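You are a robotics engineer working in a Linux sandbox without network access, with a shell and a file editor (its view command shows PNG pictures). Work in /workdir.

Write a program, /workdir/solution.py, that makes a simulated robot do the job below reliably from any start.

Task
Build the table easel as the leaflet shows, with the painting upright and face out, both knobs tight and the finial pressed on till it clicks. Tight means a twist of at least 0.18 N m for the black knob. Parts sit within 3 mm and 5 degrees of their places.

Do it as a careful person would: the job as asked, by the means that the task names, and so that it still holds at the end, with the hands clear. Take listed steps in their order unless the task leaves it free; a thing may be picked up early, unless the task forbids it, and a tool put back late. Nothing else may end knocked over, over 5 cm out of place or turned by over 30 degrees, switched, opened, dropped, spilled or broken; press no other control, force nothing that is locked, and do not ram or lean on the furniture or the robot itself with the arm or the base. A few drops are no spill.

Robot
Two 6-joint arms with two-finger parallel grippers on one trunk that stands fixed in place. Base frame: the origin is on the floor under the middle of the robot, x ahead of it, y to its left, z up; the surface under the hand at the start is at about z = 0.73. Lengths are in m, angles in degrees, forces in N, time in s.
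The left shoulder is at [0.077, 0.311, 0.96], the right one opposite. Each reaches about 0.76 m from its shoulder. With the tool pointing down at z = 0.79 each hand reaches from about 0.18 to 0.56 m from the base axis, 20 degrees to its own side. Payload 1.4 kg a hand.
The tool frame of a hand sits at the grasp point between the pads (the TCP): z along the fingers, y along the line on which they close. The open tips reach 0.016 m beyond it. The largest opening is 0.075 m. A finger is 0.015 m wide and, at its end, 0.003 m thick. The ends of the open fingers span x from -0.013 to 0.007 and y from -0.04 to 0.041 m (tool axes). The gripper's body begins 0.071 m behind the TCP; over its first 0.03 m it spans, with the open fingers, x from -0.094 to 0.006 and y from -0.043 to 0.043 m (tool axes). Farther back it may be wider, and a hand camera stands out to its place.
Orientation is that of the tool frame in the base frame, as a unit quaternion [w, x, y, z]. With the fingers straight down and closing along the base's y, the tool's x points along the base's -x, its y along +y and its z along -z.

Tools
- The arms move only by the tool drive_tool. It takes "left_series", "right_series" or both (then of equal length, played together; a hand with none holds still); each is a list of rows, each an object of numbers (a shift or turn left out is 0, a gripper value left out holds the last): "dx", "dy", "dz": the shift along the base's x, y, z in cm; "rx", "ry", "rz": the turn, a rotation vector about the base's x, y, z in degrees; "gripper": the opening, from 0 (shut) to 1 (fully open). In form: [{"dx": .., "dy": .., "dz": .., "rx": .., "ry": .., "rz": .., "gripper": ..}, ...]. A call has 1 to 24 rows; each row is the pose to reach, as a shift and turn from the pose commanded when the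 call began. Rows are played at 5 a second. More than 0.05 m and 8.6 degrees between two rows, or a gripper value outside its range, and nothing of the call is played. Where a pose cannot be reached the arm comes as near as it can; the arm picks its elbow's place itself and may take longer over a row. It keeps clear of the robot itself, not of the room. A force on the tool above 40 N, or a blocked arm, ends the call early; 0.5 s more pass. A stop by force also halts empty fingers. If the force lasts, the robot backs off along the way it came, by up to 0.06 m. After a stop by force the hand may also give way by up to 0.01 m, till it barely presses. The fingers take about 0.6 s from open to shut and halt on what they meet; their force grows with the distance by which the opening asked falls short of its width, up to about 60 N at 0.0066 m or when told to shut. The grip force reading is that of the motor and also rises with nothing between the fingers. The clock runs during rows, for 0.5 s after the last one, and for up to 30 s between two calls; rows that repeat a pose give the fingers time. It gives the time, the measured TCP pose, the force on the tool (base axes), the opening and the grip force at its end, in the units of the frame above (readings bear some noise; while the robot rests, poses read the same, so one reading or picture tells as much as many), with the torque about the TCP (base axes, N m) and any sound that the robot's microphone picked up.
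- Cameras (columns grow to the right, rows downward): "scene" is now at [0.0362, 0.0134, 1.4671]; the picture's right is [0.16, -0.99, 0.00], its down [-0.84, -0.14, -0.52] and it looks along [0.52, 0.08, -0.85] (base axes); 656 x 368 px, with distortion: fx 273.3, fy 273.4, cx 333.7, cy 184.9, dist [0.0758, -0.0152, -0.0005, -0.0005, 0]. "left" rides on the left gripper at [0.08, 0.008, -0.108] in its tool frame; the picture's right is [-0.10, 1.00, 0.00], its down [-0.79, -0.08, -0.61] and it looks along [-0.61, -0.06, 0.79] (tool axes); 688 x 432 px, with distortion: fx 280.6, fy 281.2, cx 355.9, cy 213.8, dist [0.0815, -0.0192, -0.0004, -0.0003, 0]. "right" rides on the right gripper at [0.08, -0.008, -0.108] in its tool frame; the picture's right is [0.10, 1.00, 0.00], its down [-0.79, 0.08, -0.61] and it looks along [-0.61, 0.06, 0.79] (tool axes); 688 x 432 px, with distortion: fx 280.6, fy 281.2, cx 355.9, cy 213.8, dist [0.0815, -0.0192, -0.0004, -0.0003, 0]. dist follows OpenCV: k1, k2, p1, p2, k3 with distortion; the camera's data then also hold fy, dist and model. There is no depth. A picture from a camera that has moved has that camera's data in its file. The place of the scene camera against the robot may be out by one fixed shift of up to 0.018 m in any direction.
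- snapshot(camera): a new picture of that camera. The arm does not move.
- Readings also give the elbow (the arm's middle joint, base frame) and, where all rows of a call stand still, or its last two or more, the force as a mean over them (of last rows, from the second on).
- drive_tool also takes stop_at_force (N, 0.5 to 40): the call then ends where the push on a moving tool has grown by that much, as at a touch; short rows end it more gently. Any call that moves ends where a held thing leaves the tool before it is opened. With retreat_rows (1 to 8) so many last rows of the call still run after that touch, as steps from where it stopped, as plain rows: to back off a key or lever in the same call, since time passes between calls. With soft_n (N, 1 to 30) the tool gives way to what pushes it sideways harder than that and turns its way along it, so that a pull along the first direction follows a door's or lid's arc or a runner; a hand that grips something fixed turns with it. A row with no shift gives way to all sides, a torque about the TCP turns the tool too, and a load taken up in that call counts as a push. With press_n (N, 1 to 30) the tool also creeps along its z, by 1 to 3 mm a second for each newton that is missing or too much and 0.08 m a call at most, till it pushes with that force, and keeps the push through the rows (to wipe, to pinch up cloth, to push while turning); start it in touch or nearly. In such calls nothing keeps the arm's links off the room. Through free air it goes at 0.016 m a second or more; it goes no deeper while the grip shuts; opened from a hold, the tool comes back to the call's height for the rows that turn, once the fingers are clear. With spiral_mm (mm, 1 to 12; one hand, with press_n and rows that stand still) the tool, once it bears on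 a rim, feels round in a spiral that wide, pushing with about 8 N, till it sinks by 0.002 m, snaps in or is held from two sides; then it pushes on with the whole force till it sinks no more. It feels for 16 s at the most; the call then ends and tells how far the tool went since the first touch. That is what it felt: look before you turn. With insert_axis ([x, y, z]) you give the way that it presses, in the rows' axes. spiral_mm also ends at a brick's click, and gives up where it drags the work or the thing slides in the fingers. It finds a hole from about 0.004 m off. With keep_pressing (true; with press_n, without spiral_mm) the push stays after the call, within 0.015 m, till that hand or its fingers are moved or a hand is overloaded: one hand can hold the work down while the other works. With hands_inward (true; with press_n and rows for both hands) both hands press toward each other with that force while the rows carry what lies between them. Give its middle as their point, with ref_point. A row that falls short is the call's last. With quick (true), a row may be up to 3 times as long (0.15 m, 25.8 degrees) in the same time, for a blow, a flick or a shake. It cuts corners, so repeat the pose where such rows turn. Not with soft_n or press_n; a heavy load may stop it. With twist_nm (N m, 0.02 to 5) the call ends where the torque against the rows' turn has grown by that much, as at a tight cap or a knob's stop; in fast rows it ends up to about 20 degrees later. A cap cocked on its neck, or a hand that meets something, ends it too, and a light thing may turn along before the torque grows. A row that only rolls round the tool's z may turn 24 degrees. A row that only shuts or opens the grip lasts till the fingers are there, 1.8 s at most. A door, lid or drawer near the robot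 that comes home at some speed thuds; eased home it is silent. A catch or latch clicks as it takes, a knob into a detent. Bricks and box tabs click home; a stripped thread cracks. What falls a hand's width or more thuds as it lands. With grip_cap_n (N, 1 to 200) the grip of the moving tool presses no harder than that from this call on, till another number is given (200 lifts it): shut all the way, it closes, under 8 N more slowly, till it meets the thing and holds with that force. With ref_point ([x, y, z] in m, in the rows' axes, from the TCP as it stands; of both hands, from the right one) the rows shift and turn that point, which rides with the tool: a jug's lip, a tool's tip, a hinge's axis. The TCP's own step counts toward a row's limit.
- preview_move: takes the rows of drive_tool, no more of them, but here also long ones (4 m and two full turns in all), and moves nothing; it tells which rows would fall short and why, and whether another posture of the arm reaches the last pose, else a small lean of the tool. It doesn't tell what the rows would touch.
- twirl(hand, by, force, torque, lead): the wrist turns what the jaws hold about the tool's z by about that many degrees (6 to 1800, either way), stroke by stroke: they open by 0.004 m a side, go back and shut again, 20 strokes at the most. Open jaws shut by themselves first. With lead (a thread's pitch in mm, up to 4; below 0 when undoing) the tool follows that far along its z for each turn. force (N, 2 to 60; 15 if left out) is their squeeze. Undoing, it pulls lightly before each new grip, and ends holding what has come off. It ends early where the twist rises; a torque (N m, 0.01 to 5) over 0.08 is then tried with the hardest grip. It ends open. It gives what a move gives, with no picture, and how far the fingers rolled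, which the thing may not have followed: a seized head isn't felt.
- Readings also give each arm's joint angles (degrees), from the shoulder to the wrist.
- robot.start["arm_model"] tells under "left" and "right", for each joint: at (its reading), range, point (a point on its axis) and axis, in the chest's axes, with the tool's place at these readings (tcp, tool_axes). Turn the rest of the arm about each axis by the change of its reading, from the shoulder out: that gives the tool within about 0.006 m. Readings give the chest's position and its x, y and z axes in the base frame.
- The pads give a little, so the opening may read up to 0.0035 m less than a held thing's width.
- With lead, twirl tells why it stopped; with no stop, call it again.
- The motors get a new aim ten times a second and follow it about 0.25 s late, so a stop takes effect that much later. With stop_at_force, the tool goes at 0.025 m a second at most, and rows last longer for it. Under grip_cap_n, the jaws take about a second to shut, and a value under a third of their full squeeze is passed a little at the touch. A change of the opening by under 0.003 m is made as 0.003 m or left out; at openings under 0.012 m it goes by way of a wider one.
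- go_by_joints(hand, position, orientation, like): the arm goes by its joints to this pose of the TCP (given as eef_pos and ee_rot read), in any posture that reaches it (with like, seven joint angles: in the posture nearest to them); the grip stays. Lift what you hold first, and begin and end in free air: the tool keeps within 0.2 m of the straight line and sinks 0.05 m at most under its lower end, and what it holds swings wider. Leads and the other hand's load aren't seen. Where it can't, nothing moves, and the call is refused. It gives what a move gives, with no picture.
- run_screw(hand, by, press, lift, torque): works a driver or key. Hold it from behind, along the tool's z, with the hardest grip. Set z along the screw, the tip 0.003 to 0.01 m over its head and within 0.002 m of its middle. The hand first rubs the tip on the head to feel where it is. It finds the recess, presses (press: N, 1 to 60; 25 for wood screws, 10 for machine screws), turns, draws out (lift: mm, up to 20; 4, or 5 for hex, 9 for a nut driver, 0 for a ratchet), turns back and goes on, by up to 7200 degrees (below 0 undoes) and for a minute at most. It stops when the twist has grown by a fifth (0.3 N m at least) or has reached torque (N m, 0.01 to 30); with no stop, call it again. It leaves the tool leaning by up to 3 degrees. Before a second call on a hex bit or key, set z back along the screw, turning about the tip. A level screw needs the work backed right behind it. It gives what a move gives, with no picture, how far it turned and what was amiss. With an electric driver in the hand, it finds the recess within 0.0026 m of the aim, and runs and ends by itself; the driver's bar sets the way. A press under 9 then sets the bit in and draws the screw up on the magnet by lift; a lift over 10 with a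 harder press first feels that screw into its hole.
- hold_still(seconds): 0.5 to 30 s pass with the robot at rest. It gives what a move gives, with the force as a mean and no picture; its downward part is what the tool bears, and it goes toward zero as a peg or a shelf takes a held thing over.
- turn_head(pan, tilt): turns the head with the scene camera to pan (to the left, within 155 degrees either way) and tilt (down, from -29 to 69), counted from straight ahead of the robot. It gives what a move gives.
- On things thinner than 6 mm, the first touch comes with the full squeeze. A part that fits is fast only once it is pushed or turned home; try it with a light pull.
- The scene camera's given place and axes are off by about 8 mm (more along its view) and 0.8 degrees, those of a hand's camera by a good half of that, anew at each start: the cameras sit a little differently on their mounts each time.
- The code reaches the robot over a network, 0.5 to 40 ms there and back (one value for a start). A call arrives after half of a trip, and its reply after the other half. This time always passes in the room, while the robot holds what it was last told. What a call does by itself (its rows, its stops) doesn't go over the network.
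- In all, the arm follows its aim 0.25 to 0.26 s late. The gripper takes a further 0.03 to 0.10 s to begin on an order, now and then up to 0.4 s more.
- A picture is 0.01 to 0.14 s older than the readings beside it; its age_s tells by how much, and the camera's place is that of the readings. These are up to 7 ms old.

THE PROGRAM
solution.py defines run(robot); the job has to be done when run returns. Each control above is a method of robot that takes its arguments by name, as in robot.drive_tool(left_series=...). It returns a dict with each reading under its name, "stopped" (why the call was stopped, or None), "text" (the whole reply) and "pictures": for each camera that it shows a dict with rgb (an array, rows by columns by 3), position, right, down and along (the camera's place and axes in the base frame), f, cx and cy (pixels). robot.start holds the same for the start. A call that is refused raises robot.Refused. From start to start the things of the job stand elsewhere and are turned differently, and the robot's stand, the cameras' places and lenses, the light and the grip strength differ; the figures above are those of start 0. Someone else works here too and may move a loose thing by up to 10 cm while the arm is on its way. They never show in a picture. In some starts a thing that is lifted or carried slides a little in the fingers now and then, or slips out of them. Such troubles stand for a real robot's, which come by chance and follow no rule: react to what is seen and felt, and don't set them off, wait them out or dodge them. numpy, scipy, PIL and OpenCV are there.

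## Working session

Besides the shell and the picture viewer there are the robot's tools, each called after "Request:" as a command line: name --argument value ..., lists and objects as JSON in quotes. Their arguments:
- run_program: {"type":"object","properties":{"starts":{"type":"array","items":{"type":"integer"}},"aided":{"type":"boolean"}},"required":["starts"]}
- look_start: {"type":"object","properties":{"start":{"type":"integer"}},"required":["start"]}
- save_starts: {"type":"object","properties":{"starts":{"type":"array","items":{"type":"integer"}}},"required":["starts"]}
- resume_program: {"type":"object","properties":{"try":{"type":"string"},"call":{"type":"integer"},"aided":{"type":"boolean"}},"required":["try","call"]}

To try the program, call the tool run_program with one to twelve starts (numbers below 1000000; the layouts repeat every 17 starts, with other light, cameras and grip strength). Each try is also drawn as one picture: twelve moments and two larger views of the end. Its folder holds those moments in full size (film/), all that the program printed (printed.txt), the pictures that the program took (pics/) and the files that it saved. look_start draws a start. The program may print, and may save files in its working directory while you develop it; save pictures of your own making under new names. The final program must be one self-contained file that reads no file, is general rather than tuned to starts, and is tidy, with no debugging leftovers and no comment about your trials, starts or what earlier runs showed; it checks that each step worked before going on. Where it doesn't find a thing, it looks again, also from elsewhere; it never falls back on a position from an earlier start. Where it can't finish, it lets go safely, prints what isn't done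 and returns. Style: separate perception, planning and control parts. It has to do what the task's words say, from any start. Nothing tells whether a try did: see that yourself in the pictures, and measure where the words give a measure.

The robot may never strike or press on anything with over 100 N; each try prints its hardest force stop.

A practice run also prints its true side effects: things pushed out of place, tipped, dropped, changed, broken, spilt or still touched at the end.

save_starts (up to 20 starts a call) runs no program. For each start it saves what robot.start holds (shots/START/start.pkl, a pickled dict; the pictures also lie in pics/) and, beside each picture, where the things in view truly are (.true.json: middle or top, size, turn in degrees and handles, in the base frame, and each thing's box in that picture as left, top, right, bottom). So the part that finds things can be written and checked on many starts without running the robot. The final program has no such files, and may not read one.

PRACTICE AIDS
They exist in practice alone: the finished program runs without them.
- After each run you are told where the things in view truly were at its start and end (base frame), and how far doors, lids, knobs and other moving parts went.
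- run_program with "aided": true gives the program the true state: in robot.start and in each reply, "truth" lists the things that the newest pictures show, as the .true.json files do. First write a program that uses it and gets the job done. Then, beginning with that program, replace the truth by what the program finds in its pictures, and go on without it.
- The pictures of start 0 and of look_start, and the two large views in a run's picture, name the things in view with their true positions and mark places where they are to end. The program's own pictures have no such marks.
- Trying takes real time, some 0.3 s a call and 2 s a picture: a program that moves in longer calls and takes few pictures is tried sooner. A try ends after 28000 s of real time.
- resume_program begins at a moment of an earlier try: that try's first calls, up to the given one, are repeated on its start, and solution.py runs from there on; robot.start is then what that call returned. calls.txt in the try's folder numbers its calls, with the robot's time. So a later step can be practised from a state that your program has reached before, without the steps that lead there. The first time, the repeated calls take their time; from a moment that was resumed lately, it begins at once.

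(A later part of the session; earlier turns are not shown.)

```bash
cd /workdir/runs/032_start28; ls; grep -n "" log.txt | grep -v "  look" | awk -F: '{print}' | grep -n -E "^[0-9]+: *12(4|5|6|7|8|9)[0-9]" | cut -d: -f3- | cut -c1-260 | head -60
```

```text
calls.txt
cp0039.pkl
cp0072.pkl
cp0099.pkl
cp0116.pkl
cp0150.pkl
cp0168.pkl
cp0192.pkl
cp0211.pkl
cp0223.pkl
cp0253.pkl
cp0294.pkl
cp0302.pkl
cp0336.pkl
cp0350.pkl
cp0367.pkl
cp0379.pkl
cp0509.pkl
cp0528.pkl
cp0540.pkl
cp0556.pkl
cp0568.pkl
cp0584.pkl
cp0595.pkl
cp0611.pkl
cp0633.pkl
cp0647.pkl
cp0662.pkl
cp0758.pkl
cp0783.pkl
cp0872.pkl
cp0900.pkl
cp0950.pkl
cp0981.pkl
cp1067.pkl
cp1094.pkl
cp1118.pkl
cp1151.pkl
cp1183.pkl
cp1206.pkl
film
film.png
log.txt
pics
printed.txt
solution.py
trace.pkl
1246.7   reach [0.3 -0.2 0.5|-0.0 0.0 0.1]
1247.6   grip 0.0271 0.028 52.2
1249.8  route knob 2.0 right goal [-7.  4. 18.] [ 0.52 -0.3  -0.8 ] [ 0.5   0.87 -0.  ] [0.492, -0.031, 0.984]
1249.8 CHECKPOINT 662 holding left knob
1259.0   move to 20.0: height 20.6 off [[0.0, -0.9, 0.0]] rot [-0.1 -0.1 -0. ] sd 1.39 F [15.4, 1.8, 5.9] base [437.  27.] 168
1259.0   seen height 20.0 off [[-0.0, -1.4, 0.0]] rot [-0.  -0.1 -0.1] sd 0.96 F [15.4, 1.8, 5.9] base [437.  27.] 168
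1259.0   outlook 0.96 -> 0.54
1263.8   TRUE #668 [0.43, 0.03] 168.0 ('painting', [0, -15, 96])
1263.8   seen height 20.0 off [[0.1, -2.1, 0.0]] rot [-0.5 -0.2 -0.1] sd 0.38 F [15.2, 1.6, 6.1] base [437.  27.] 168
1265.8   move to 14.0: height 14.3 off [[-0.2, 0.8, -0.0]] rot [ 0.1  0.  -0. ] sd 0.55 F [15.2, 2.8, 5.6] base [437.  27.] 168
1267.7   move to 4.0: height 7.7 off [[0.2, 0.9, -0.0]] rot [-0.2  0.3 -0.1] sd 0.68 F [15.3, 2.6, 6.1] base [437.  27.] 168
1267.7   seen height 8.3 off [[0.5, 2.1, -0.0]] rot [-0.1  0.4 -0.6] sd 0.32 F [15.3, 2.6, 6.1] base [438.  27.] 168
1274.2   stroke -120 [3.8 -1.5 3.5|-0.5 -1.1 0.3] T 0.13 0.0271
1274.2   seen height 8.5 off [[-3.5, -2.9, 0.0]] rot [  -1.4   -0.6 -119.5] sd 0.70 F [-9.8, -10.3, -5.8] base [437.  26.] 168
1274.2   outlook 0.70 -> 0.51
1279.7   seen height 8.4 off [[-2.9, -1.9, 0.0]] rot [  -0.6   -1.  -119.6] sd 0.40 F [-10.1, -8.7, -3.3] base [437.  26.] 168
1284.5   TRUE #678 [0.402, -0.089] -93.0 ('painting', [1, -16, 95])
1284.5   stroke 120 [32.3 1.3 1.0|1.1 -10.3 -5.1] T -1.02 0.0271
1287.5   TRUE #679 [0.4, -0.091] -92.0 ('painting', [1, -15, 96])
1287.5   move to 20.0: height 15.2 off [[0.7, 3.0, -0.0]] rot [ 0.4 -1.2 -0.5] sd 1.00 F [-11.9, -1.3, -4.9] base [437.  26.] 168
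1289.0   move to 14.0: height 13.9 off [[0.0, 0.3, -0.0]] rot [0.  0.2 0.2] sd 1.00 F [15.3, 3.3, 5.3] base [437.  26.] 168
1291.0   move to 4.0: height 3.3 off [[1.1, 1.0, -0.0]] rot [ 0.1 -0.2 -0.1] sd 1.01 F [9.0, 1.1, 2.0] base [437.  26.] 168
1291.0   seen height 3.3 off [[0.7, 2.5, -0.0]] rot [ 9.2  1.1 -0.5] sd 1.30 F [9.0, 1.1, 2.0] base [437.  26.] 168
1291.0   outlook 1.30 -> 0.95
1298.0   seen height 1.6 off [[1.5, 2.3, -0.0]] rot [ 4.7 -3.3 -0.7] sd 1.58 F [9.0, 1.9, 1.1] base [437.  26.] 168
1298.0   outlook 1.58 -> 0.95
```

```bash
cd /workdir/dev; cat lk.py devtail.py | head -150
```

```text
from tools import *
import sys
def looks(run):
    tr=pickle.load(open(f'/workdir/runs/{run}/trace.pkl','rb'));return {t[4]:t for t in tr if t[0]=='look'}
def files(run):
    fs=[f for f in sorted(glob.glob(f'/workdir/runs/{run}/pics/*.png'),key=lambda f:int(f.split('/')[-1].split('_')[0])) if not f.split('/')[-1].startswith('000')]
    ns=[int(l.split()[0]) for l in open(f'/workdir/runs/{run}/calls.txt') if 'snapshot' in l]
    return dict(zip(ns[::-1],fs[::-1]))
def load_picture(f):
    d=json.load(open(f[:-4]+'.json'));d['rgb']=cv2.imread(f)[:,:,::-1].copy();return Picture(d)
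def view_of(run,L,n):
    t=L[n];w=load(World(),t[2]);h=w.hands[t[1]];f=files(run)[n];assert t[1] in f
    return View(w,load_picture(f),h.camera),[w.things[i] for i in t[3]]
if __name__=='__main__':
    run=sys.argv[1];L=looks(run);ims=[];ns=list(map(int,sys.argv[2:]))
    for n in ns:
        v,wanted=view_of(run,L,n);w=v.world
        near=[t for t in w.things if t.known and np.linalg.norm(t.middle-v.pose[:3,3])<0.4+t.shape.radius]
        f=v.check(near);ims.append(draw(v,near,marks=f))
    sheet(ims,'/tmp/lk.png',2,1.0,ns)
import pickle, base64, zlib, time, traceback
np.set_printoptions(precision=2, suppress=True, linewidth=200)
TRACE = []
CLOCK = [0.0]
LOG = [None]
def note(*a): print("%6.1f" % CLOCK[0], *a, flush=True, file=LOG[0])
def six(d): return "[%.1f %.1f %.1f|%.1f %.1f %.1f]" % (*(d[:3] * 1e3), *(d[3:] / DEG))
def dump(w):
    idx = lambda n: None if n is None else w.nodes.index(n)
    return dict(cov=w.cov.copy(), local=[None if n.local is None else n.local.copy() for n in w.nodes], parent=[idx(getattr(n, "parent", None)) for n in w.nodes],
                things=[(None if t.place is None else STEPS.index(t.place), t.width) for t in w.things],
                hands={k: (h.q, h.came_from, h.opening, h.load, dict(h.lens.__dict__)) for k, h in w.hands.items()},
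                fast=[t.fast for t in w.things], clutter=getattr(getattr(w, "clutter", None), "heights", None))
def load(w, d):
    n = len(d["cov"]); w.cov = np.zeros_like(w.cov); w.cov[:n, :n] = d["cov"]
    for n, l, p in zip(w.nodes, d["local"], d["parent"]):
        n.local = l
        if not isinstance(n, Hand): n.parent = None if p is None else w.nodes[p]
    for t, (p, wd) in zip(w.things, d["things"]): t.place, t.width = None if p is None else STEPS[p], wd
    for k, h in w.hands.items():
        h.q, h.came_from, h.opening, h.load, L = d["hands"][k]; h.lens = Lens.__new__(Lens); h.lens.__dict__.update(L)
    for t, f in zip(w.things, d.get("fast", ())): t.fast = f
    if d.get("clutter") is not None: w.clutter = Clutter(d["clutter"])
    return w
def tell_truth(count, truth):
    base = [t for t in truth if t["name"] == "easel base"]
    if base:
        B = inverse(shift(*base[0]["centre"][:2], TABLE_Z) @ turn_z(base[0]["yaw"] * DEG) @ EASEL)
        near = [(t["name"].split()[-1], (apply(B, t["centre"]) * 1e3).round().astype(int).tolist()) for t in truth if t["name"] in ("stop peg", "landscape painting")]
        near = sorted(n for n in near if np.abs(n[1][:2]).max() < 90 and abs(n[1][1]) < 25)
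        key = np.r_[np.array(base[0]["centre"][:2]) * 1e3, [v for n in near for v in n[1]]]
        if len(key) != len(TOLD[0]) or np.abs(key - TOLD[0]).max() > 1.5:
            TOLD[0] = key; note("  TRUE #%d" % count, base[0]["centre"][:2], base[0]["yaw"], *near)
TOLD = [np.zeros(0)]
class Proxy:
    def __init__(s, r):
        LOG[0] = open("log.txt", "w"); s._r = r; s.start = r.start; s.Refused = r.Refused; s.count = 0; s.truth = r.start.get("truth")
        if RESUME: s.start = dict(r.hold_still(seconds=0.5), pictures={k: r.snapshot(camera=k)["pictures"][k] for k in ("left", "right")})
    def __getattr__(s, k):
        def f(*a, **kw):
            r = getattr(s._r, k)(*a, **kw); s.count += 1; CLOCK[0] = r.get("clock", CLOCK[0])
            if r.get("truth"): s.truth = r["truth"]; TRACE.append(("truth", s.count, r["truth"])); tell_truth(s.count, r["truth"])
            snd = [l for l in r.get("text", "").split("\n") if "sound" in l.lower() or "heard" in l.lower() or "click" in l.lower() or "thud" in l.lower()]
            if snd: note("  SOUND", snd)
            return r
        return f
def checkpoint(rig, tag, **more):
    pickle.dump(dict(world=dump(rig.world), aim={h.name: a for h, a in rig.aim.items()}, trim={h.name: a for h, a in rig.trim.items()}, count=rig.robot.count, **more), open("cp%04d.pkl" % rig.robot.count, "wb"))
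    note("CHECKPOINT", rig.robot.count, tag)
def resume(rig):
    d = pickle.loads(zlib.decompress(base64.b64decode(RESUME))); load(rig.world, d["world"]); rig.robot.count = d["count"] + 3
    for k, h in rig.world.hands.items(): rig.aim[h], rig.trim[h] = d["aim"][k], d["trim"][k]
    return d
def save_trace():
    for t in TRACE:
        if t[0] == "look": t[2]["cov"] = t[2]["cov"].astype(np.float64)
        if t[0] == "move": t[7].pop("pictures", None); t[7].pop("truth", None)
    pickle.dump(TRACE, open("trace.pkl", "wb"))
DEPTH = [0]
def _logged(name, describe):
    plain = getattr(World, name)
    def f(w, *a, **k):
        if not DEPTH[0] and getattr(w, "logged", False) and a[0] is not w.lens and "match_loosely" not in [x.name for x in traceback.extract_stack(limit=3)]: TRACE.append(("op", name, w.nodes.index(a[0])) + describe(w, *a, **k))
        DEPTH[0] += 1
        try: return plain(w, *a, **k)
        finally: DEPTH[0] -= 1
    setattr(World, name, f)
_ix = lambda w, n: None if n is None else w.nodes.index(n)
_logged("put", lambda w, n, T, c, parent=None, tied_to=None: (T if T is None or tied_to is None else inverse(tied_to.pose) @ T, c, _ix(w, parent), _ix(w, tied_to)))
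_logged("loosen", lambda w, n, c: (c,))
_logged("relabel", lambda w, n, m: (m,))
_logged("arm_moved", lambda w, n, q, c: (q, c))
UPTO = 99
```

```bash
cd /workdir/dev; sed -n '666,682p' ../runs/032_start28/calls.txt | cut -c1-200; python lk.py 032_start28 672 673 675 677 2>&1 | tail -3
```

```text
666 1259.0 s snapshot
667 1263.8 s drive_tool
668 1263.8 s snapshot
669 1265.8 s drive_tool
670 1267.7 s drive_tool
671 1267.8 s snapshot
672 1268.0 s snapshot
673 1271.2 s drive_tool
674 1274.2 s drive_tool
675 1274.2 s snapshot
676 1279.7 s drive_tool
677 1279.7 s snapshot
678 1284.5 s drive_tool
679 1287.5 s drive_tool
680 1289.0 s drive_tool
681 1291.0 s drive_tool
682 1291.0 s snapshot
    t=L[n];w=load(World(),t[2]);h=w.hands[t[1]];f=files(run)[n];assert t[1] in f
      ~^^^
KeyError: 673
```

```bash
cd /workdir/dev; python lk.py 032_start28 671 672 675 677 2>&1 | tail -3
```

```text
(no output)
```

View /tmp/lk.png

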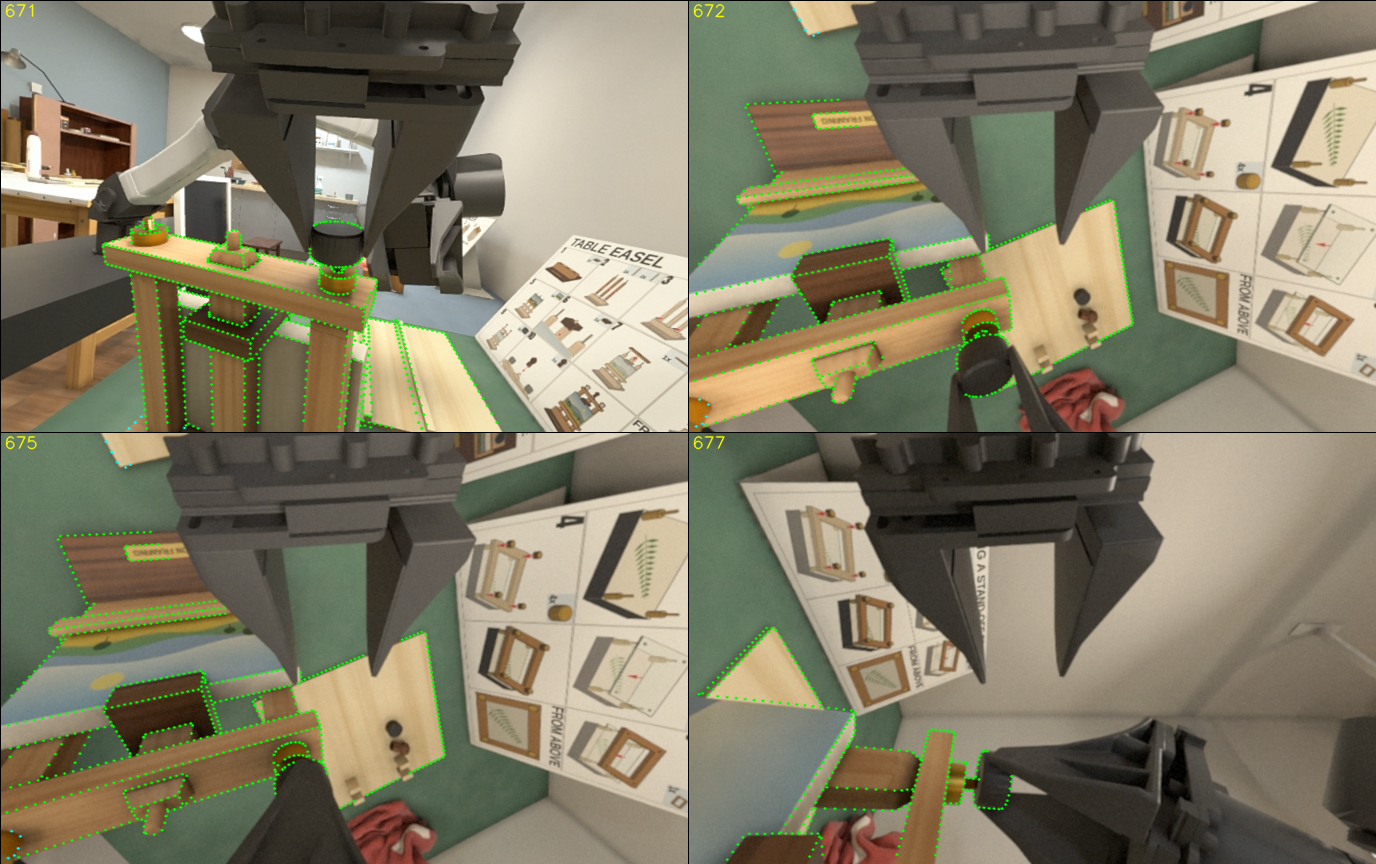

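```bash
cd /workdir/runs; python - <<'E'
import glob,re
for d in sorted(glob.glob('0[23]*')):
    try: L=[l for l in open(d+'/log.txt') if '  look' not in l and 'TRUE' not in l and 'outlook' not in l]
    except: continue
    on=False
    for i,l in enumerate(L):
        if 'holding' in l: on='knob' in l
        if 'threaded' in l: on=False
        if on and 'stroke -' in l:
            j=i-1
            a=re.search(r'height (\S+) off (\[\[.*?\]\])',L[j])
            k=i+1
            while 'seen' in L[k+1]: k+=1
            b=re.search(r'height (\S+) off (\[\[.*?\]\])',L[k])
            print(d,l.split()[0],a and a.groups(),l[8:70].strip(),b and b.groups())
E
```

```text
026_start2 1255.3 ('5.9', '[[0.6, -1.8, 0.0]]') stroke -172 [3.0 -6.2 1.1|-1.6 -0.7 0.3] T 0.10 0.0261 ('5.3', '[[0.4, -0.5, 0.0]]')
026_start2 1549.4 ('8.3', '[[0.3, 0.3, -0.0]]') stroke -172 [0.5 0.1 1.3|-0.2 -0.3 0.3] T 0.12 0.027 ('5.7', '[[-0.7, -0.6, 0.0]]')
026_start4 955.7 ('6.9', '[[-1.0, 0.6, -0.0]]') stroke -119 [-0.7 0.4 1.8|-0.2 0.4 0.2] T 0.12 0.0267 ('6.3', '[[0.2, 0.6, -0.0]]')
026_start4 1230.0 ('2.4', '[[-2.1, 1.6, -0.0]]') stroke -157 [-1.7 0.1 -2.5|-0.1 0.6 0.1] T 0.11 0.0267 ('2.3', '[[-2.3, 3.1, -0.0]]')
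026_start4 1254.3 ('4.3', '[[-0.7, -0.2, -0.0]]') stroke -157 [-1.5 0.0 -2.4|-0.2 0.6 0.4] T 0.10 0.0267 ('2.3', '[[-2.0, 3.3, -0.0]]')
026_start4 1279.1 ('1.6', '[[0.6, 0.8, -0.0]]') stroke -157 [-0.1 0.0 -2.6|-0.2 0.2 0.2] T 0.10 0.0267 ('2.2', '[[-0.3, 0.8, -0.0]]')
026_start4 1363.5 ('3.4', '[[0.9, -0.8, 0.0]]') stroke -172 [-2.0 0.6 -1.9|-0.2 0.4 -0.0] T 0.10 0.0267 ('16.1', '[[7.6, 11.7, -0.0]]')
026_start4 1526.0 ('3.3', '[[0.9, 0.8, -0.0]]') stroke -150 [-0.9 -0.2 -2.8|-0.1 0.6 -0.0] T 0.10 0.0267 ('-3.2', '[[-0.1, 1.1, -0.0]]')
027_start20 1027.1 ('6.6', '[[-1.3, 0.3, -0.0]]') stroke -142 [0.5 0.5 1.6|-0.3 -0.3 0.5] T 0.12 0.0261 ('6.2', '[[-1.3, -0.1, -0.0]]')
027_start20 1395.2 ('6.5', '[[0.4, -0.2, 0.0]]') stroke -157 [1.9 0.0 1.9|-0.4 -0.4 0.2] T 0.11 0.0261 ('6.3', '[[-0.8, 0.1, -0.0]]')
027_start22 1164.8 ('8.5', '[[0.7, 1.5, 0.0]]') stroke -112 [1.5 0.1 2.1|-0.1 -0.1 0.3] T 0.15 0.0264 ('6.4', '[[-0.1, -0.6, -0.0]]')
027_start22 1515.0 ('6.6', '[[0.4, -0.4, 0.0]]') stroke -149 [0.5 -0.5 0.7|-0.2 -0.2 0.7] T 0.10 0.0261 ('6.3', '[[-0.1, -0.1, -0.0]]')
027_start33 967.2 ('8.4', '[[0.2, 1.1, -0.0]]') stroke -112 [-0.4 0.1 1.6|-0.2 0.1 0.3] T 0.15 0.0269 ('5.9', '[[0.1, -0.2, 0.0]]')
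027_start33 1301.6 ('6.4', '[[1.1, 1.0, -0.0]]') stroke -142 [1.3 -0.1 1.3|-0.2 -0.4 0.3] T 0.12 0.0268 ('6.3', '[[-0.8, -0.4, 0.0]]')
031_start39 1210.9 ('8.5', '[[1.5, 0.3, 0.0]]') stroke -112 [0.7 -0.0 1.0|-0.2 0.0 0.0] T 0.13 0.026 ('5.9', '[[-0.5, -0.1, -0.0]]')
031_start39 1642.2 ('9.7', '[[1.3, -1.0, 0.0]]') stroke -149 [0.4 -0.3 1.2|-0.3 -0.4 0.6] T 0.12 0.027 ('7.0', '[[-0.7, 0.4, -0.0]]')
031_start39 1672.6 ('6.7', '[[0.2, -1.1, 0.0]]') stroke -149 [0.5 -0.8 1.5|-0.2 0.0 0.1] T 0.12 0.027 ('6.3', '[[-0.1, 0.8, -0.0]]')
032_start28 1274.2 ('8.3', '[[0.5, 2.1, -0.0]]') stroke -120 [3.8 -1.5 3.5|-0.5 -1.1 0.3] T 0.13 0.0271 ('8.4', '[[-2.9, -1.9, 0.0]]')
032_start28 1321.5 ('2.8', '[[1.9, 2.3, -0.0]]') stroke -120 [-0.8 1.9 -3.5|0.7 0.5 0.3] T 0.12 0.0271 ('1.1', '[[3.5, 0.5, -0.0]]')
032_start28 1360.8 ('3.1', '[[-0.2, 1.5, -0.0]]') stroke -120 [-2.0 2.2 -6.5|0.9 0.7 0.3] T 0.09 0.0271 ('-0.6', '[[3.0, 0.2, -0.0]]')
032_start28 1412.4 ('1.1', '[[0.7, 1.2, -0.0]]') stroke -120 [-1.7 2.3 -4.9|0.7 0.5 0.5] T 0.12 0.0271 ('-1.1', '[[3.1, 1.2, -0.0]]')
032_start28 1533.5 ('6.3', '[[-1.0, -2.0, 0.0]]') stroke -97 [-0.5 -1.2 1.5|-0.3 0.6 0.5] T 0.13 0.0271 ('6.0', '[[0.0, -0.5, 0.0]]')
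032_start28 2047.6 ('6.7', '[[0.9, 0.2, -0.0]]') stroke -112 [2.5 -3.4 1.6|-0.5 0.4 1.1] T 0.12 0.0269 ('6.4', '[[0.3, -0.3, 0.0]]')
032_start44 1048.7 ('6.2', '[[0.1, -0.3, 0.0]]') stroke -180 [0.7 0.2 1.4|-0.1 -0.1 0.7] T 0.11 0.0266 ('6.1', '[[0.2, -0.1, 0.0]]')
032_start44 1468.2 ('8.2', '[[0.5, 1.2, -0.0]]') stroke -187 [0.5 -0.5 1.7|-0.4 -0.2 0.5] T 0.09 0.0262 ('6.0', '[[-0.7, 0.5, -0.0]]')
```

```bash
cd /workdir/runs; python - <<'E'
import glob,re
for d in sorted(glob.glob('02[7-9]*')+glob.glob('03*')):
    try: L=[l for l in open(d+'/log.txt') if '  look' in l]
    except: continue
    out=[]
    for l in L:
        m=re.search(r"look (\w+) #(\d+) (\d+) bad: (\[.*?\])",l)
        bad=eval(m[4])
        if len(bad)>=3 or 'base' in bad: out.append('%s%s:%d/%s%s'%(m[1][0],m[2],len(bad),m[3],'B' if 'base' in bad else ''))
    print(d,len(L),' '.join(out)[:700])
E
cat /tmp/s1.txt /tmp/s2.txt | cut -c1-250
```

```text
027_start20 251 l178:2/11B l180:1/10B l185:2/11B r388:2/9B r392:2/9B l443:1/9B l448:2/10B l458:2/10B l463:2/10B l468:2/10B l473:2/10B l478:2/10B l483:1/10B l488:1/10B r805:3/8B r844:3/9
027_start22 264 r454:3/9
027_start25 125 
027_start33 244 r493:1/11B
028_start20 0 
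029_start20 30 
030_start20 13 r869:3/8B r874:3/8 r883:3/9
031_start28 504 l909:3/9
031_start37 66 
031_start39 317 l351:3/9 l353:4/9 l359:3/8 l361:3/9 r368:3/9 r370:4/9 r381:4/10 r596:4/10 r598:4/9 l820:3/13 l824:3/13 l843:3/12 r890:3/9 l952:3/10 l977:3/10 r1017:3/10 r1022:3/10 l1108:3/5 r1120:3/14 r1126:3/13
031_start42 112 
032_start28 374 l75:1/7B l128:2/7B l130:2/7B l179:1/6B l631:3/8 l646:3/9 r682:8/10 l683:6/7 l685:9/10B l688:7/8 l690:10/12B l693:10/12B l695:9/10 l698:7/8B r703:8/10 l704:8/9B l707:7/8B l710:6/7 r715:8/10 l716:7/8 l718:8/10B l720:5/6 l722:8/10B l725:8/10B l727:9/10B r732:8/10 l733:9/10B l735:9/10B l737:10/11B l739:7/8 r743:8/10 l744:7/8 l746:7/9B l749:8/9 l752:8/10B r870:2/12B r872:2/11B l874:4/11 l876:2/11B l878:2/8B l893:2/5B l895:2/5B l956:1/9B l1072:1/9B l1077:1/6B l1079:1/7B l1081:1/7B r1097:4/10B r1107:1/5B r1109:1/5B r1111:1/5B
032_start37 150 l260:2/11B l262:2/11B l269:2/11B
032_start42 169 r38:3/5
032_start44 304 r472:1/8B r585:1/11B r593:1/11B
0 base [0.54 0.11] -178 n 415 [] site [0.44 0.06] -168 37 20s 
      base:0.3l mast:0.8l upri:0.8l upri:0.7l peg:2.8l peg:2.8l ledg:6.0lH pain:0.8r hold:6.0rH rail:1.0l coll:2.6r coll:2.5r knob:3.6r knob:3.1r fini:3.1r
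1 base [0.52 0.06] 80 n 335 ['knob'] site [0.44 0.06] -168 37 25s 
      base:0.3l mast:0.8l upri:0.9l upri:0.9l peg:2.8l peg:2.8l ledg:6.0lH pain:0.8r hold:6.0rH rail:1.0l coll:2.6l coll:2.5r knob:3.7r knob:3.1r fini:3.2r
9 base [ 0.48 -0.13] -93 n 423 [] site [ 0.38 -0.12] 144 48 77s 
      base:0.4r mast:3.6lH upri:4.0lH upri:3.7rH peg:4.9rH peg:3.6r ledg:7.6lH pain:0.8r hold:5.5rH rail:1.0l coll:2.6r coll:2.6r knob:2.8r knob:2.6r fini:2.4r
```

```bash
cd /workdir/dev; cat src/f2_view.py
```

```text
# ======================================================================
# Perception, part 4: matching the belief to a picture
# ======================================================================

@dataclass(eq=False)
class Fit:
    """A match of some nodes to a picture, not yet taken into the covariance."""
    values: list
    change: np.ndarray
    slope: np.ndarray
    information: np.ndarray
    surprise: float
    edge_share: dict
    colour_share: dict
    amount: dict
    edges: Samples

    def holds(self, node, strict=False):
        """Whether the picture shows the node there. Clear edges make up for colours lost in glare."""
        amount, merit = (9, 0.6) if strict else (5, 0.52)
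        glares = self.amount[node] > 12 and self.edge_share[node] > 0.78
        return self.amount[node] >= amount and self.merit(node) > merit and (glares or self.colour_share[node] > 0.35)

    def merit(self, node):
        return 0.65 * self.edge_share[node] + 0.35 * self.colour_share[node]

    @property
    def worth(self):
        return sum(math.sqrt(amount) * (self.merit(node) - 0.3) for node, amount in self.amount.items()) - 0.02 * self.surprise

    def lead_over(self, rival):
        """How strongly the picture speaks for this fit against another, by the edges that they do not share."""
        return self.edges.support[unshared(self.edges, rival.edges)].sum() - rival.edges.support[unshared(rival.edges, self.edges)].sum()


def unshared(edges, others):
    """Which samples of some edges have no like among those of others."""
    mine, theirs = (np.c_[each.pixel, 8 * each.normal * each.normal[:, :1]] for each in (edges, others))
    return cKDTree(theirs).query(mine)[0] > 3


class View:
    """A picture together with the camera that took it."""

    def __init__(self, world, picture, camera):
        self.world, self.picture, self.camera = world, picture, camera
        self.random = np.random.default_rng(0)
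        self.aim()

    def aim(self, shake=spread(0.1, 0.02)):
        self.world.put(self.world.lens, self.camera.pose, shake, self.camera)

    @property
    def pose(self):
        return self.world.lens.pose

    def scene(self):
        """The nodes, and their (shape, pose in the camera's axes) pairs."""
        back = inverse(self.pose)
        items = [(thing, thing.shape, thing.pose) for thing in self.world.things if thing.known]
        for hand in self.world.hands.values():
            items += [(hand, shape, T) for shape, T in arm_shapes(hand.frames, hand.opening)
                      if shape is not CAMERA_SHAPE or hand.camera is not self.camera]
        return [node for node, _, _ in items], [(shape, back @ T) for _, shape, T in items]

    def render(self, nodes, spacing=4.0):
        """The visible edge and skin samples of the nodes, with `owner` counting in `nodes`."""
        owners, placed = self.scene()
        wanted = [i for i, node in enumerate(owners) if node in nodes and placed[i][0].trust.any()]
        wanted = [i for i in wanted if isinstance(owners[i], Thing) or placed[i][0] in FINGER_SHAPES.values()]
        edges = visible_edges(self.picture, placed, wanted, self.pose[2, :3], spacing)
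        skin = visible_skin(self.picture, placed, wanted, edges)
        to_node = np.array([inverse(node.pose) @ self.pose for node in nodes])
        for samples in (edges, skin):
            samples.owner = np.array([nodes.index(owners[i]) for i in samples.owner], int)
            samples.local = transform_each(to_node[samples.owner], samples.point)
        return edges, skin

    def follow(self, samples, nodes):
        """Moves the samples' pixels to the present belief; gives their change per step of their node (n x 2 x 6)."""
        back = inverse(self.pose)
        T = np.array([back @ node.pose for node in nodes])[samples.owner]
        samples.point = transform_each(T, samples.local)
        samples.pixel = self.picture.project(samples.point)
        by_shift = self.picture.pixel_slopes(samples.point) @ T[:, :3, :3]
        return np.concatenate([by_shift, np.cross(samples.local[:, None], by_shift)], 2)

    def slopes(self, nodes):
        return np.array([self.world.slope(node, self.world.lens) for node in nodes])

    @staticmethod
    def edge_weights(edges):
        """Many samples on one edge tell little more than a few."""
        _, which, count = np.unique(edges.line, return_inverse=True, return_counts=True)
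        return edges.trust / np.sqrt(1 + count[which] / 5)

    def edge_noise(self, edges):
        """The variance of a found edge, in pixels, from the picture and from the model."""
        return 0.3 ** 2 + (0.3 * MM * self.picture.focal[0] / edges.point[:, 2]) ** 2

    def promise(self, nodes):
        """The covariance that a good match of the nodes would leave."""
        edges, _ = self.render(nodes)
        if len(edges) < 5:
            return self.world.cov
        rows = np.einsum("ni,nij->nj", edges.normal, self.follow(edges, nodes))
        weight = (edges.owner == np.arange(len(nodes))[:, None]) * self.edge_weights(edges)
        weight = 0.6 * weight ** 2 / self.edge_noise(edges) * (weight.sum(1, keepdims=True) > 6.5)
        information = block_diag(*((rows.T * weight[:, None]) @ rows))
        return self.narrowed(self.slopes(nodes).reshape(len(information), -1), information)

    def narrowed(self, slope, information):
        shared = self.world.cov @ slope.T
        gain = np.linalg.solve(np.eye(len(slope)) + information @ slope @ shared, information)
        covariance = self.world.cov - shared @ gain @ shared.T
        return (covariance + covariance.T) / 2

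    def guesses(self, nodes, edges, skin, count=3):
        """Changes of the state, within its doubt, that bring the nodes onto their likeness in the picture."""
        weight = np.r_[self.edge_weights(edges), np.zeros(len(skin))]
        for k in range(len(nodes)):
            mine = np.flatnonzero(skin.owner == k)
            weight[len(edges) + mine] = 0.6 * weight[:len(edges)][edges.owner == k].sum() / max(len(mine), 8)
        layer = np.r_[direction_of(edges.normal), DIRECTIONS + skin.colour]
        samples = Samples(**{key: np.concatenate([getattr(edges, key), getattr(skin, key)]) for key in ("local", "owner")})
        use = self.random.permutation(len(samples))[:320]
        samples, layer, weight = samples.pick(use), layer[use], (weight[use] / weight[use].sum()).astype(np.float32)
        variances, axes = np.linalg.eigh(self.world.cov)
        root = axes * np.sqrt(np.maximum(variances, 0))
        moves = self.follow(samples, nodes) @ (self.slopes(nodes) @ root)[samples.owner]
        _, sizes, modes = np.linalg.svd((moves * np.sqrt(weight)[:, None, None]).reshape(-1, len(root)), full_matrices=False)
        sizes = sizes[:max(1, min(7, np.sum(sizes > 0.6)))]
        if sizes[0] < 0.8:
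            return [np.zeros(len(root))]
        modes = modes[:len(sizes)].T
        moves = (moves @ modes).reshape(-1, len(sizes)).T.astype(np.float32)
        slacks = [s for s in (8, 4, 2, 1) if s == 1 or np.prod(np.maximum(2.5 * sizes / s, 1)) > 25]
        best, width = np.zeros((1, len(sizes))), np.full(len(sizes), 1.3)
        for slack in [slacks[0]] + slacks + [1, 0]:
            tries = np.r_[best, best[self.random.integers(len(best), size=1500)] + width * self.random.normal(size=(1500, len(sizes)))]
            pixels = samples.pixel.astype(np.float32) + (tries.astype(np.float32) @ moves).reshape(len(tries), -1, 2)
            score = self.picture.evidence_at(self.picture.index_of(pixels), layer, slack) @ weight - 0.003 * np.sum(tries ** 2, 1)
            best = tries[distinct(tries * sizes, score, max(slack, 1) * 0.8, 14 if slack > 1 else 6)]
            width = np.minimum(max(slack, 1) * 0.6 / sizes, 0.8)
        apart = distinct(best * sizes, -np.arange(len(best)), 2.5, count)
        return list(best[apart] @ (root @ modes).T)

    def settle(self, nodes, change, scales):
        """Starts from a change of the state and draws the nodes' edges onto those of the picture."""
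        world, before = self.world, self.world.values()
        world.correct(change)
        edges, skin = self.render(nodes)
        weight = self.edge_weights(edges) ** 2
        member = (edges.owner == np.arange(len(nodes))[:, None]).astype(float)
        for scale in scales:
            rows = np.einsum("ni,nij->nj", edges.normal, self.follow(edges, nodes))
            miss, quality = nearest_edges(self.picture, edges, scale)
            w = member * weight * quality / self.edge_noise(edges) / (1 + (miss / (0.7 * scale)) ** 2) ** 2 / max(1, scale / 1.5) ** 2
            information = block_diag(*((rows.T * w[:, None]) @ rows))
            slope = self.slopes(nodes).reshape(6 * len(nodes), -1)
            shared = world.cov @ slope.T
            pull = np.linalg.solve(np.eye(len(slope)) + information @ slope @ shared,
                                   ((w * miss) @ rows).ravel() + information @ slope @ change)
            world.correct(shared @ pull - change)
            change = shared @ pull
        self.follow(edges, nodes)
        self.follow(skin, nodes)
        miss, quality = nearest_edges(self.picture, edges, 1.0)
        weight = member * self.edge_weights(edges)
        close = quality * np.exp(-0.5 * miss ** 2 / (0.8 ** 2 + (0.4 * MM * self.picture.focal[0] / edges.point[:, 2]) ** 2))
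        edges.support, coloured = self.edge_weights(edges) * (close - 0.45), self.picture.colour_agreement(skin)
        fit = Fit(world.values(), change, slope, information, float(pull @ slope @ change),
                  dict(zip(nodes, weight @ close / (weight.sum(1) + 1e-9))),
                  {node: (coloured[skin.owner == k].sum() + 0.6) / (np.sum(skin.owner == k) + 1) for k, node in enumerate(nodes)},
                  dict(zip(nodes, weight.sum(1))), edges)
        world.restore(before)
        return fit

    def best_fit(self, nodes):
        edges, skin = self.render(nodes)
        if len(edges) < 5:
            return None
        scales = (3, 2, 1.5, 1) if len(nodes) > 1 else (2, 1.5, 1, 1)
        return max((self.settle(nodes, guess, scales) for guess in self.guesses(nodes, edges, skin)), key=lambda fit: fit.worth)

    def accept(self, fit):
        self.world.restore(fit.values)
        self.world.cov = self.narrowed(fit.slope, fit.information)

    def own_blur(self, thing):
        """By how many pixels the thing's own doubt, apart from the camera's, may move it."""
        own = np.sqrt(np.diag(self.world.cov[thing.slot, thing.slot]))
        distance = np.linalg.norm(thing.middle - self.pose[:3, 3])
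        return (own[:3].max() + own[3:].max() * thing.shape.radius / 2) * self.picture.focal[0] / distance

    def block_own_hand(self):
        """Keeps the camera's own fingers from passing for anything else."""
        owners, placed = self.scene()
        own = [pair for node, pair in zip(owners, placed) if node is self.camera.parent]
        self.picture.block(own[:3])

    def match_fingers(self):
        fit = self.best_fit([self.camera.parent])
        if fit and fit.edge_share[self.camera.parent] > 0.5:
            self.accept(fit)

    def amounts(self, things):
        """How much of each thing is in view."""
        edges = self.render(things)[0] if things else None
        return dict(zip(things, np.bincount(edges.owner, self.edge_weights(edges), len(things)))) if things else {}

    def match(self, things, strict=False):
        """Updates the belief from these things. Gives the merit of each one in view: 0 if it is not as believed."""
        amount = self.amounts(things)
        things = sorted((thing for thing in things if amount[thing] >= 5), key=amount.get, reverse=True)
        found = dict.fromkeys(things, 0.0)
        fit = self.best_fit(things) if len(things) > 1 else None
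        sure = [thing for thing in things if fit and fit.holds(thing, strict)]
        sure = [thing for thing in sure if self.own_blur(thing) < 2.5] or sure[:1]
        if sure:
            self.accept(fit if sure == things else self.settle(sure, fit.change, (1.5, 1)))
            found.update({thing: fit.merit(thing) for thing in sure})
        for thing in things:
            if not found[thing]:
                fit = self.best_fit([thing])
                if fit and fit.holds(thing, strict):
                    found[thing] = fit.merit(thing)
                    self.accept(fit)
                elif not fit or fit.amount[thing] < 5:
                    del found[thing]
        return found

    def match_loosely(self, merits, loose, least=0.0):
        """Tries to beat the merits of some things, with more doubt about some nodes. That doubt only stays if it helps."""
        values, covariance, amount = self.world.values(), self.world.cov.copy(), self.amounts(list(merits))
        for node in loose:
            self.world.loosen(node, node.surprises)
        found = self.match(list(merits), strict=True)
        if any(found.values()):
            found.update(self.match([thing for thing in found if not found[thing]]))
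        if sum(amount[thing] * (found.get(thing, 0.0) - max(merits[thing], least) - 0.05) for thing in merits) > 0:
            return found
        self.world.restore(values)
        self.world.cov = covariance
        return merits

    def fits_at(self, thing, motions, covariance):
        """The best fit of a thing after each of some motions in its own axes, give or take a covariance; None if little is in view."""
        world, fits = self.world, []
        values, before = world.values(), world.cov
        for motion in motions:
            world.cov = before.copy()
            world.relabel(thing, motion)
            world.loosen(thing, covariance)
            fit = self.best_fit([thing])
            fits.append(fit if fit and fit.amount[thing] >= 9 else None)
            world.restore(values)
        world.cov = before
        return fits

    def merits_at(self, thing, motions, covariance):
        return np.array([fit.merit(thing) if fit else 0.0 for fit in self.fits_at(thing, motions, covariance)])

    def landscape_leads(self, painting):
        """The leads of the painting as believed over its other ways: the field is far less blue than the sky, and the back is plain."""
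        skin, ways = self.render([painting])[1], painting.kind.ways_round
        skin = skin.pick(np.abs(skin.local[:, 1]) > 7.5 * MM)
        _, green, blue = np.log(self.picture.rgb.reshape(-1, 3)[self.picture.index_of(skin.pixel)] + 8.0).T
        low, high = ((green - blue)[side * (skin.local[:, 2] - 55 * MM) > 20 * MM] for side in (-1, 1))
        if min(len(low), len(high)) < 5:
            return 0.0
        shown = np.clip((np.median(low) - np.median(high)) / 0.6, -1, 1)
        misses = np.abs(shown - (ways[:, 1, 1] * skin.local[0, 1] < 0) * ways[:, 2, 2]) - 0.01 * ways[:, 2, 2]
        return 2 * CLEAR_LEAD * (misses[1:] - misses[0])

    def edge_leads(self, thing, covariance):
        own, *rivals = self.fits_at(thing, thing.kind.ways_round, covariance)
        leads = np.array([own.lead_over(rival) if own and rival else 0.0 for rival in rivals])
        return leads * [bool(winner and winner.holds(thing)) for winner in np.where(leads > 0, own, rivals)]

    def telling(self, thing):
        """How much is in view that tells a thing from its other ways round."""
        local, own, amounts = thing.local, self.render([thing])[0], []
        for way in thing.other_ways:
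            thing.local = local @ way
            rival = self.render([thing])[0]
            amounts.append(sum(self.edge_weights(a)[unshared(a, b)].sum() for a, b in ((own, rival), (rival, own)) if len(a) and len(b)))
        thing.local = local
        return np.mean(np.sqrt(amounts)) ** 2

    def turn_right_way_round(self, thing):
        """Tells whether the picture shows a thing another way round than believed, and if so mends the belief."""
        size = np.ptp(thing.shape.skin, axis=0)
        turns = np.minimum(7 * MM / np.maximum(np.roll(size, 1), np.roll(size, 2)) / DEG, 8)
        doubt = spread_at(np.eye(4), shift(*thing.shape.heart), spread(2, turns))
        leads = self.landscape_leads(thing) if thing.kind.name == "painting" else self.edge_leads(thing, doubt)
        note("  leads", thing.kind.name, np.round(leads, 1)) if np.any(leads) else None  # DEV
        thing.leads = np.where(np.abs(leads) > np.abs(thing.leads), leads, thing.leads)
        if thing.leads.min() > -CLEAR_LEAD:
            return False
        self.world.relabel(thing, thing.kind.ways_round[1 + thing.leads.argmin()])
        self.world.loosen(thing, doubt)
        self.match([thing])
        thing.leads[:] = 0
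        return True

    def check(self, things):
        """Like match, but allows for a thing that was nudged and for a camera that is not quite where it is believed."""
        self.block_own_hand()
        found = self.match([thing for thing in things if thing.known])
        amount = self.amounts([thing for thing in found if thing.holder is not self.camera.parent])
        missed = sorted((thing for thing in amount if not found[thing]), key=amount.get, reverse=True)
        if 2 * sum(amount[thing] for thing in missed) > sum(amount.values()):
            found.update(self.match_loosely({thing: found[thing] for thing in amount}, [self.camera.parent, missed[0].root]))
        for thing in sorted(found, key=lambda thing: -thing.shape.radius):
            if not found[thing]:
                found.update(self.match([thing]))
            if found[thing] < (0.8 if thing.holder else 0.6):
                group = {each: found[each] for each in found if thing in (each, each.parent)}
                found.update(self.match_loosely(group, [thing], 0.0 if thing.parent or thing.kind.lies_flat else 0.65))
        return found


def distinct(points, score, gap, count, among=None):
    """The indices of the best points that lie at least `gap` apart."""
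    order, chosen = np.argsort(-score)[:among or 60 * count], []
    while len(order) and len(chosen) < count:
        chosen.append(order[0])
        order = order[np.linalg.norm(points[order] - points[order[0]], axis=1) > gap]
    return chosen
```

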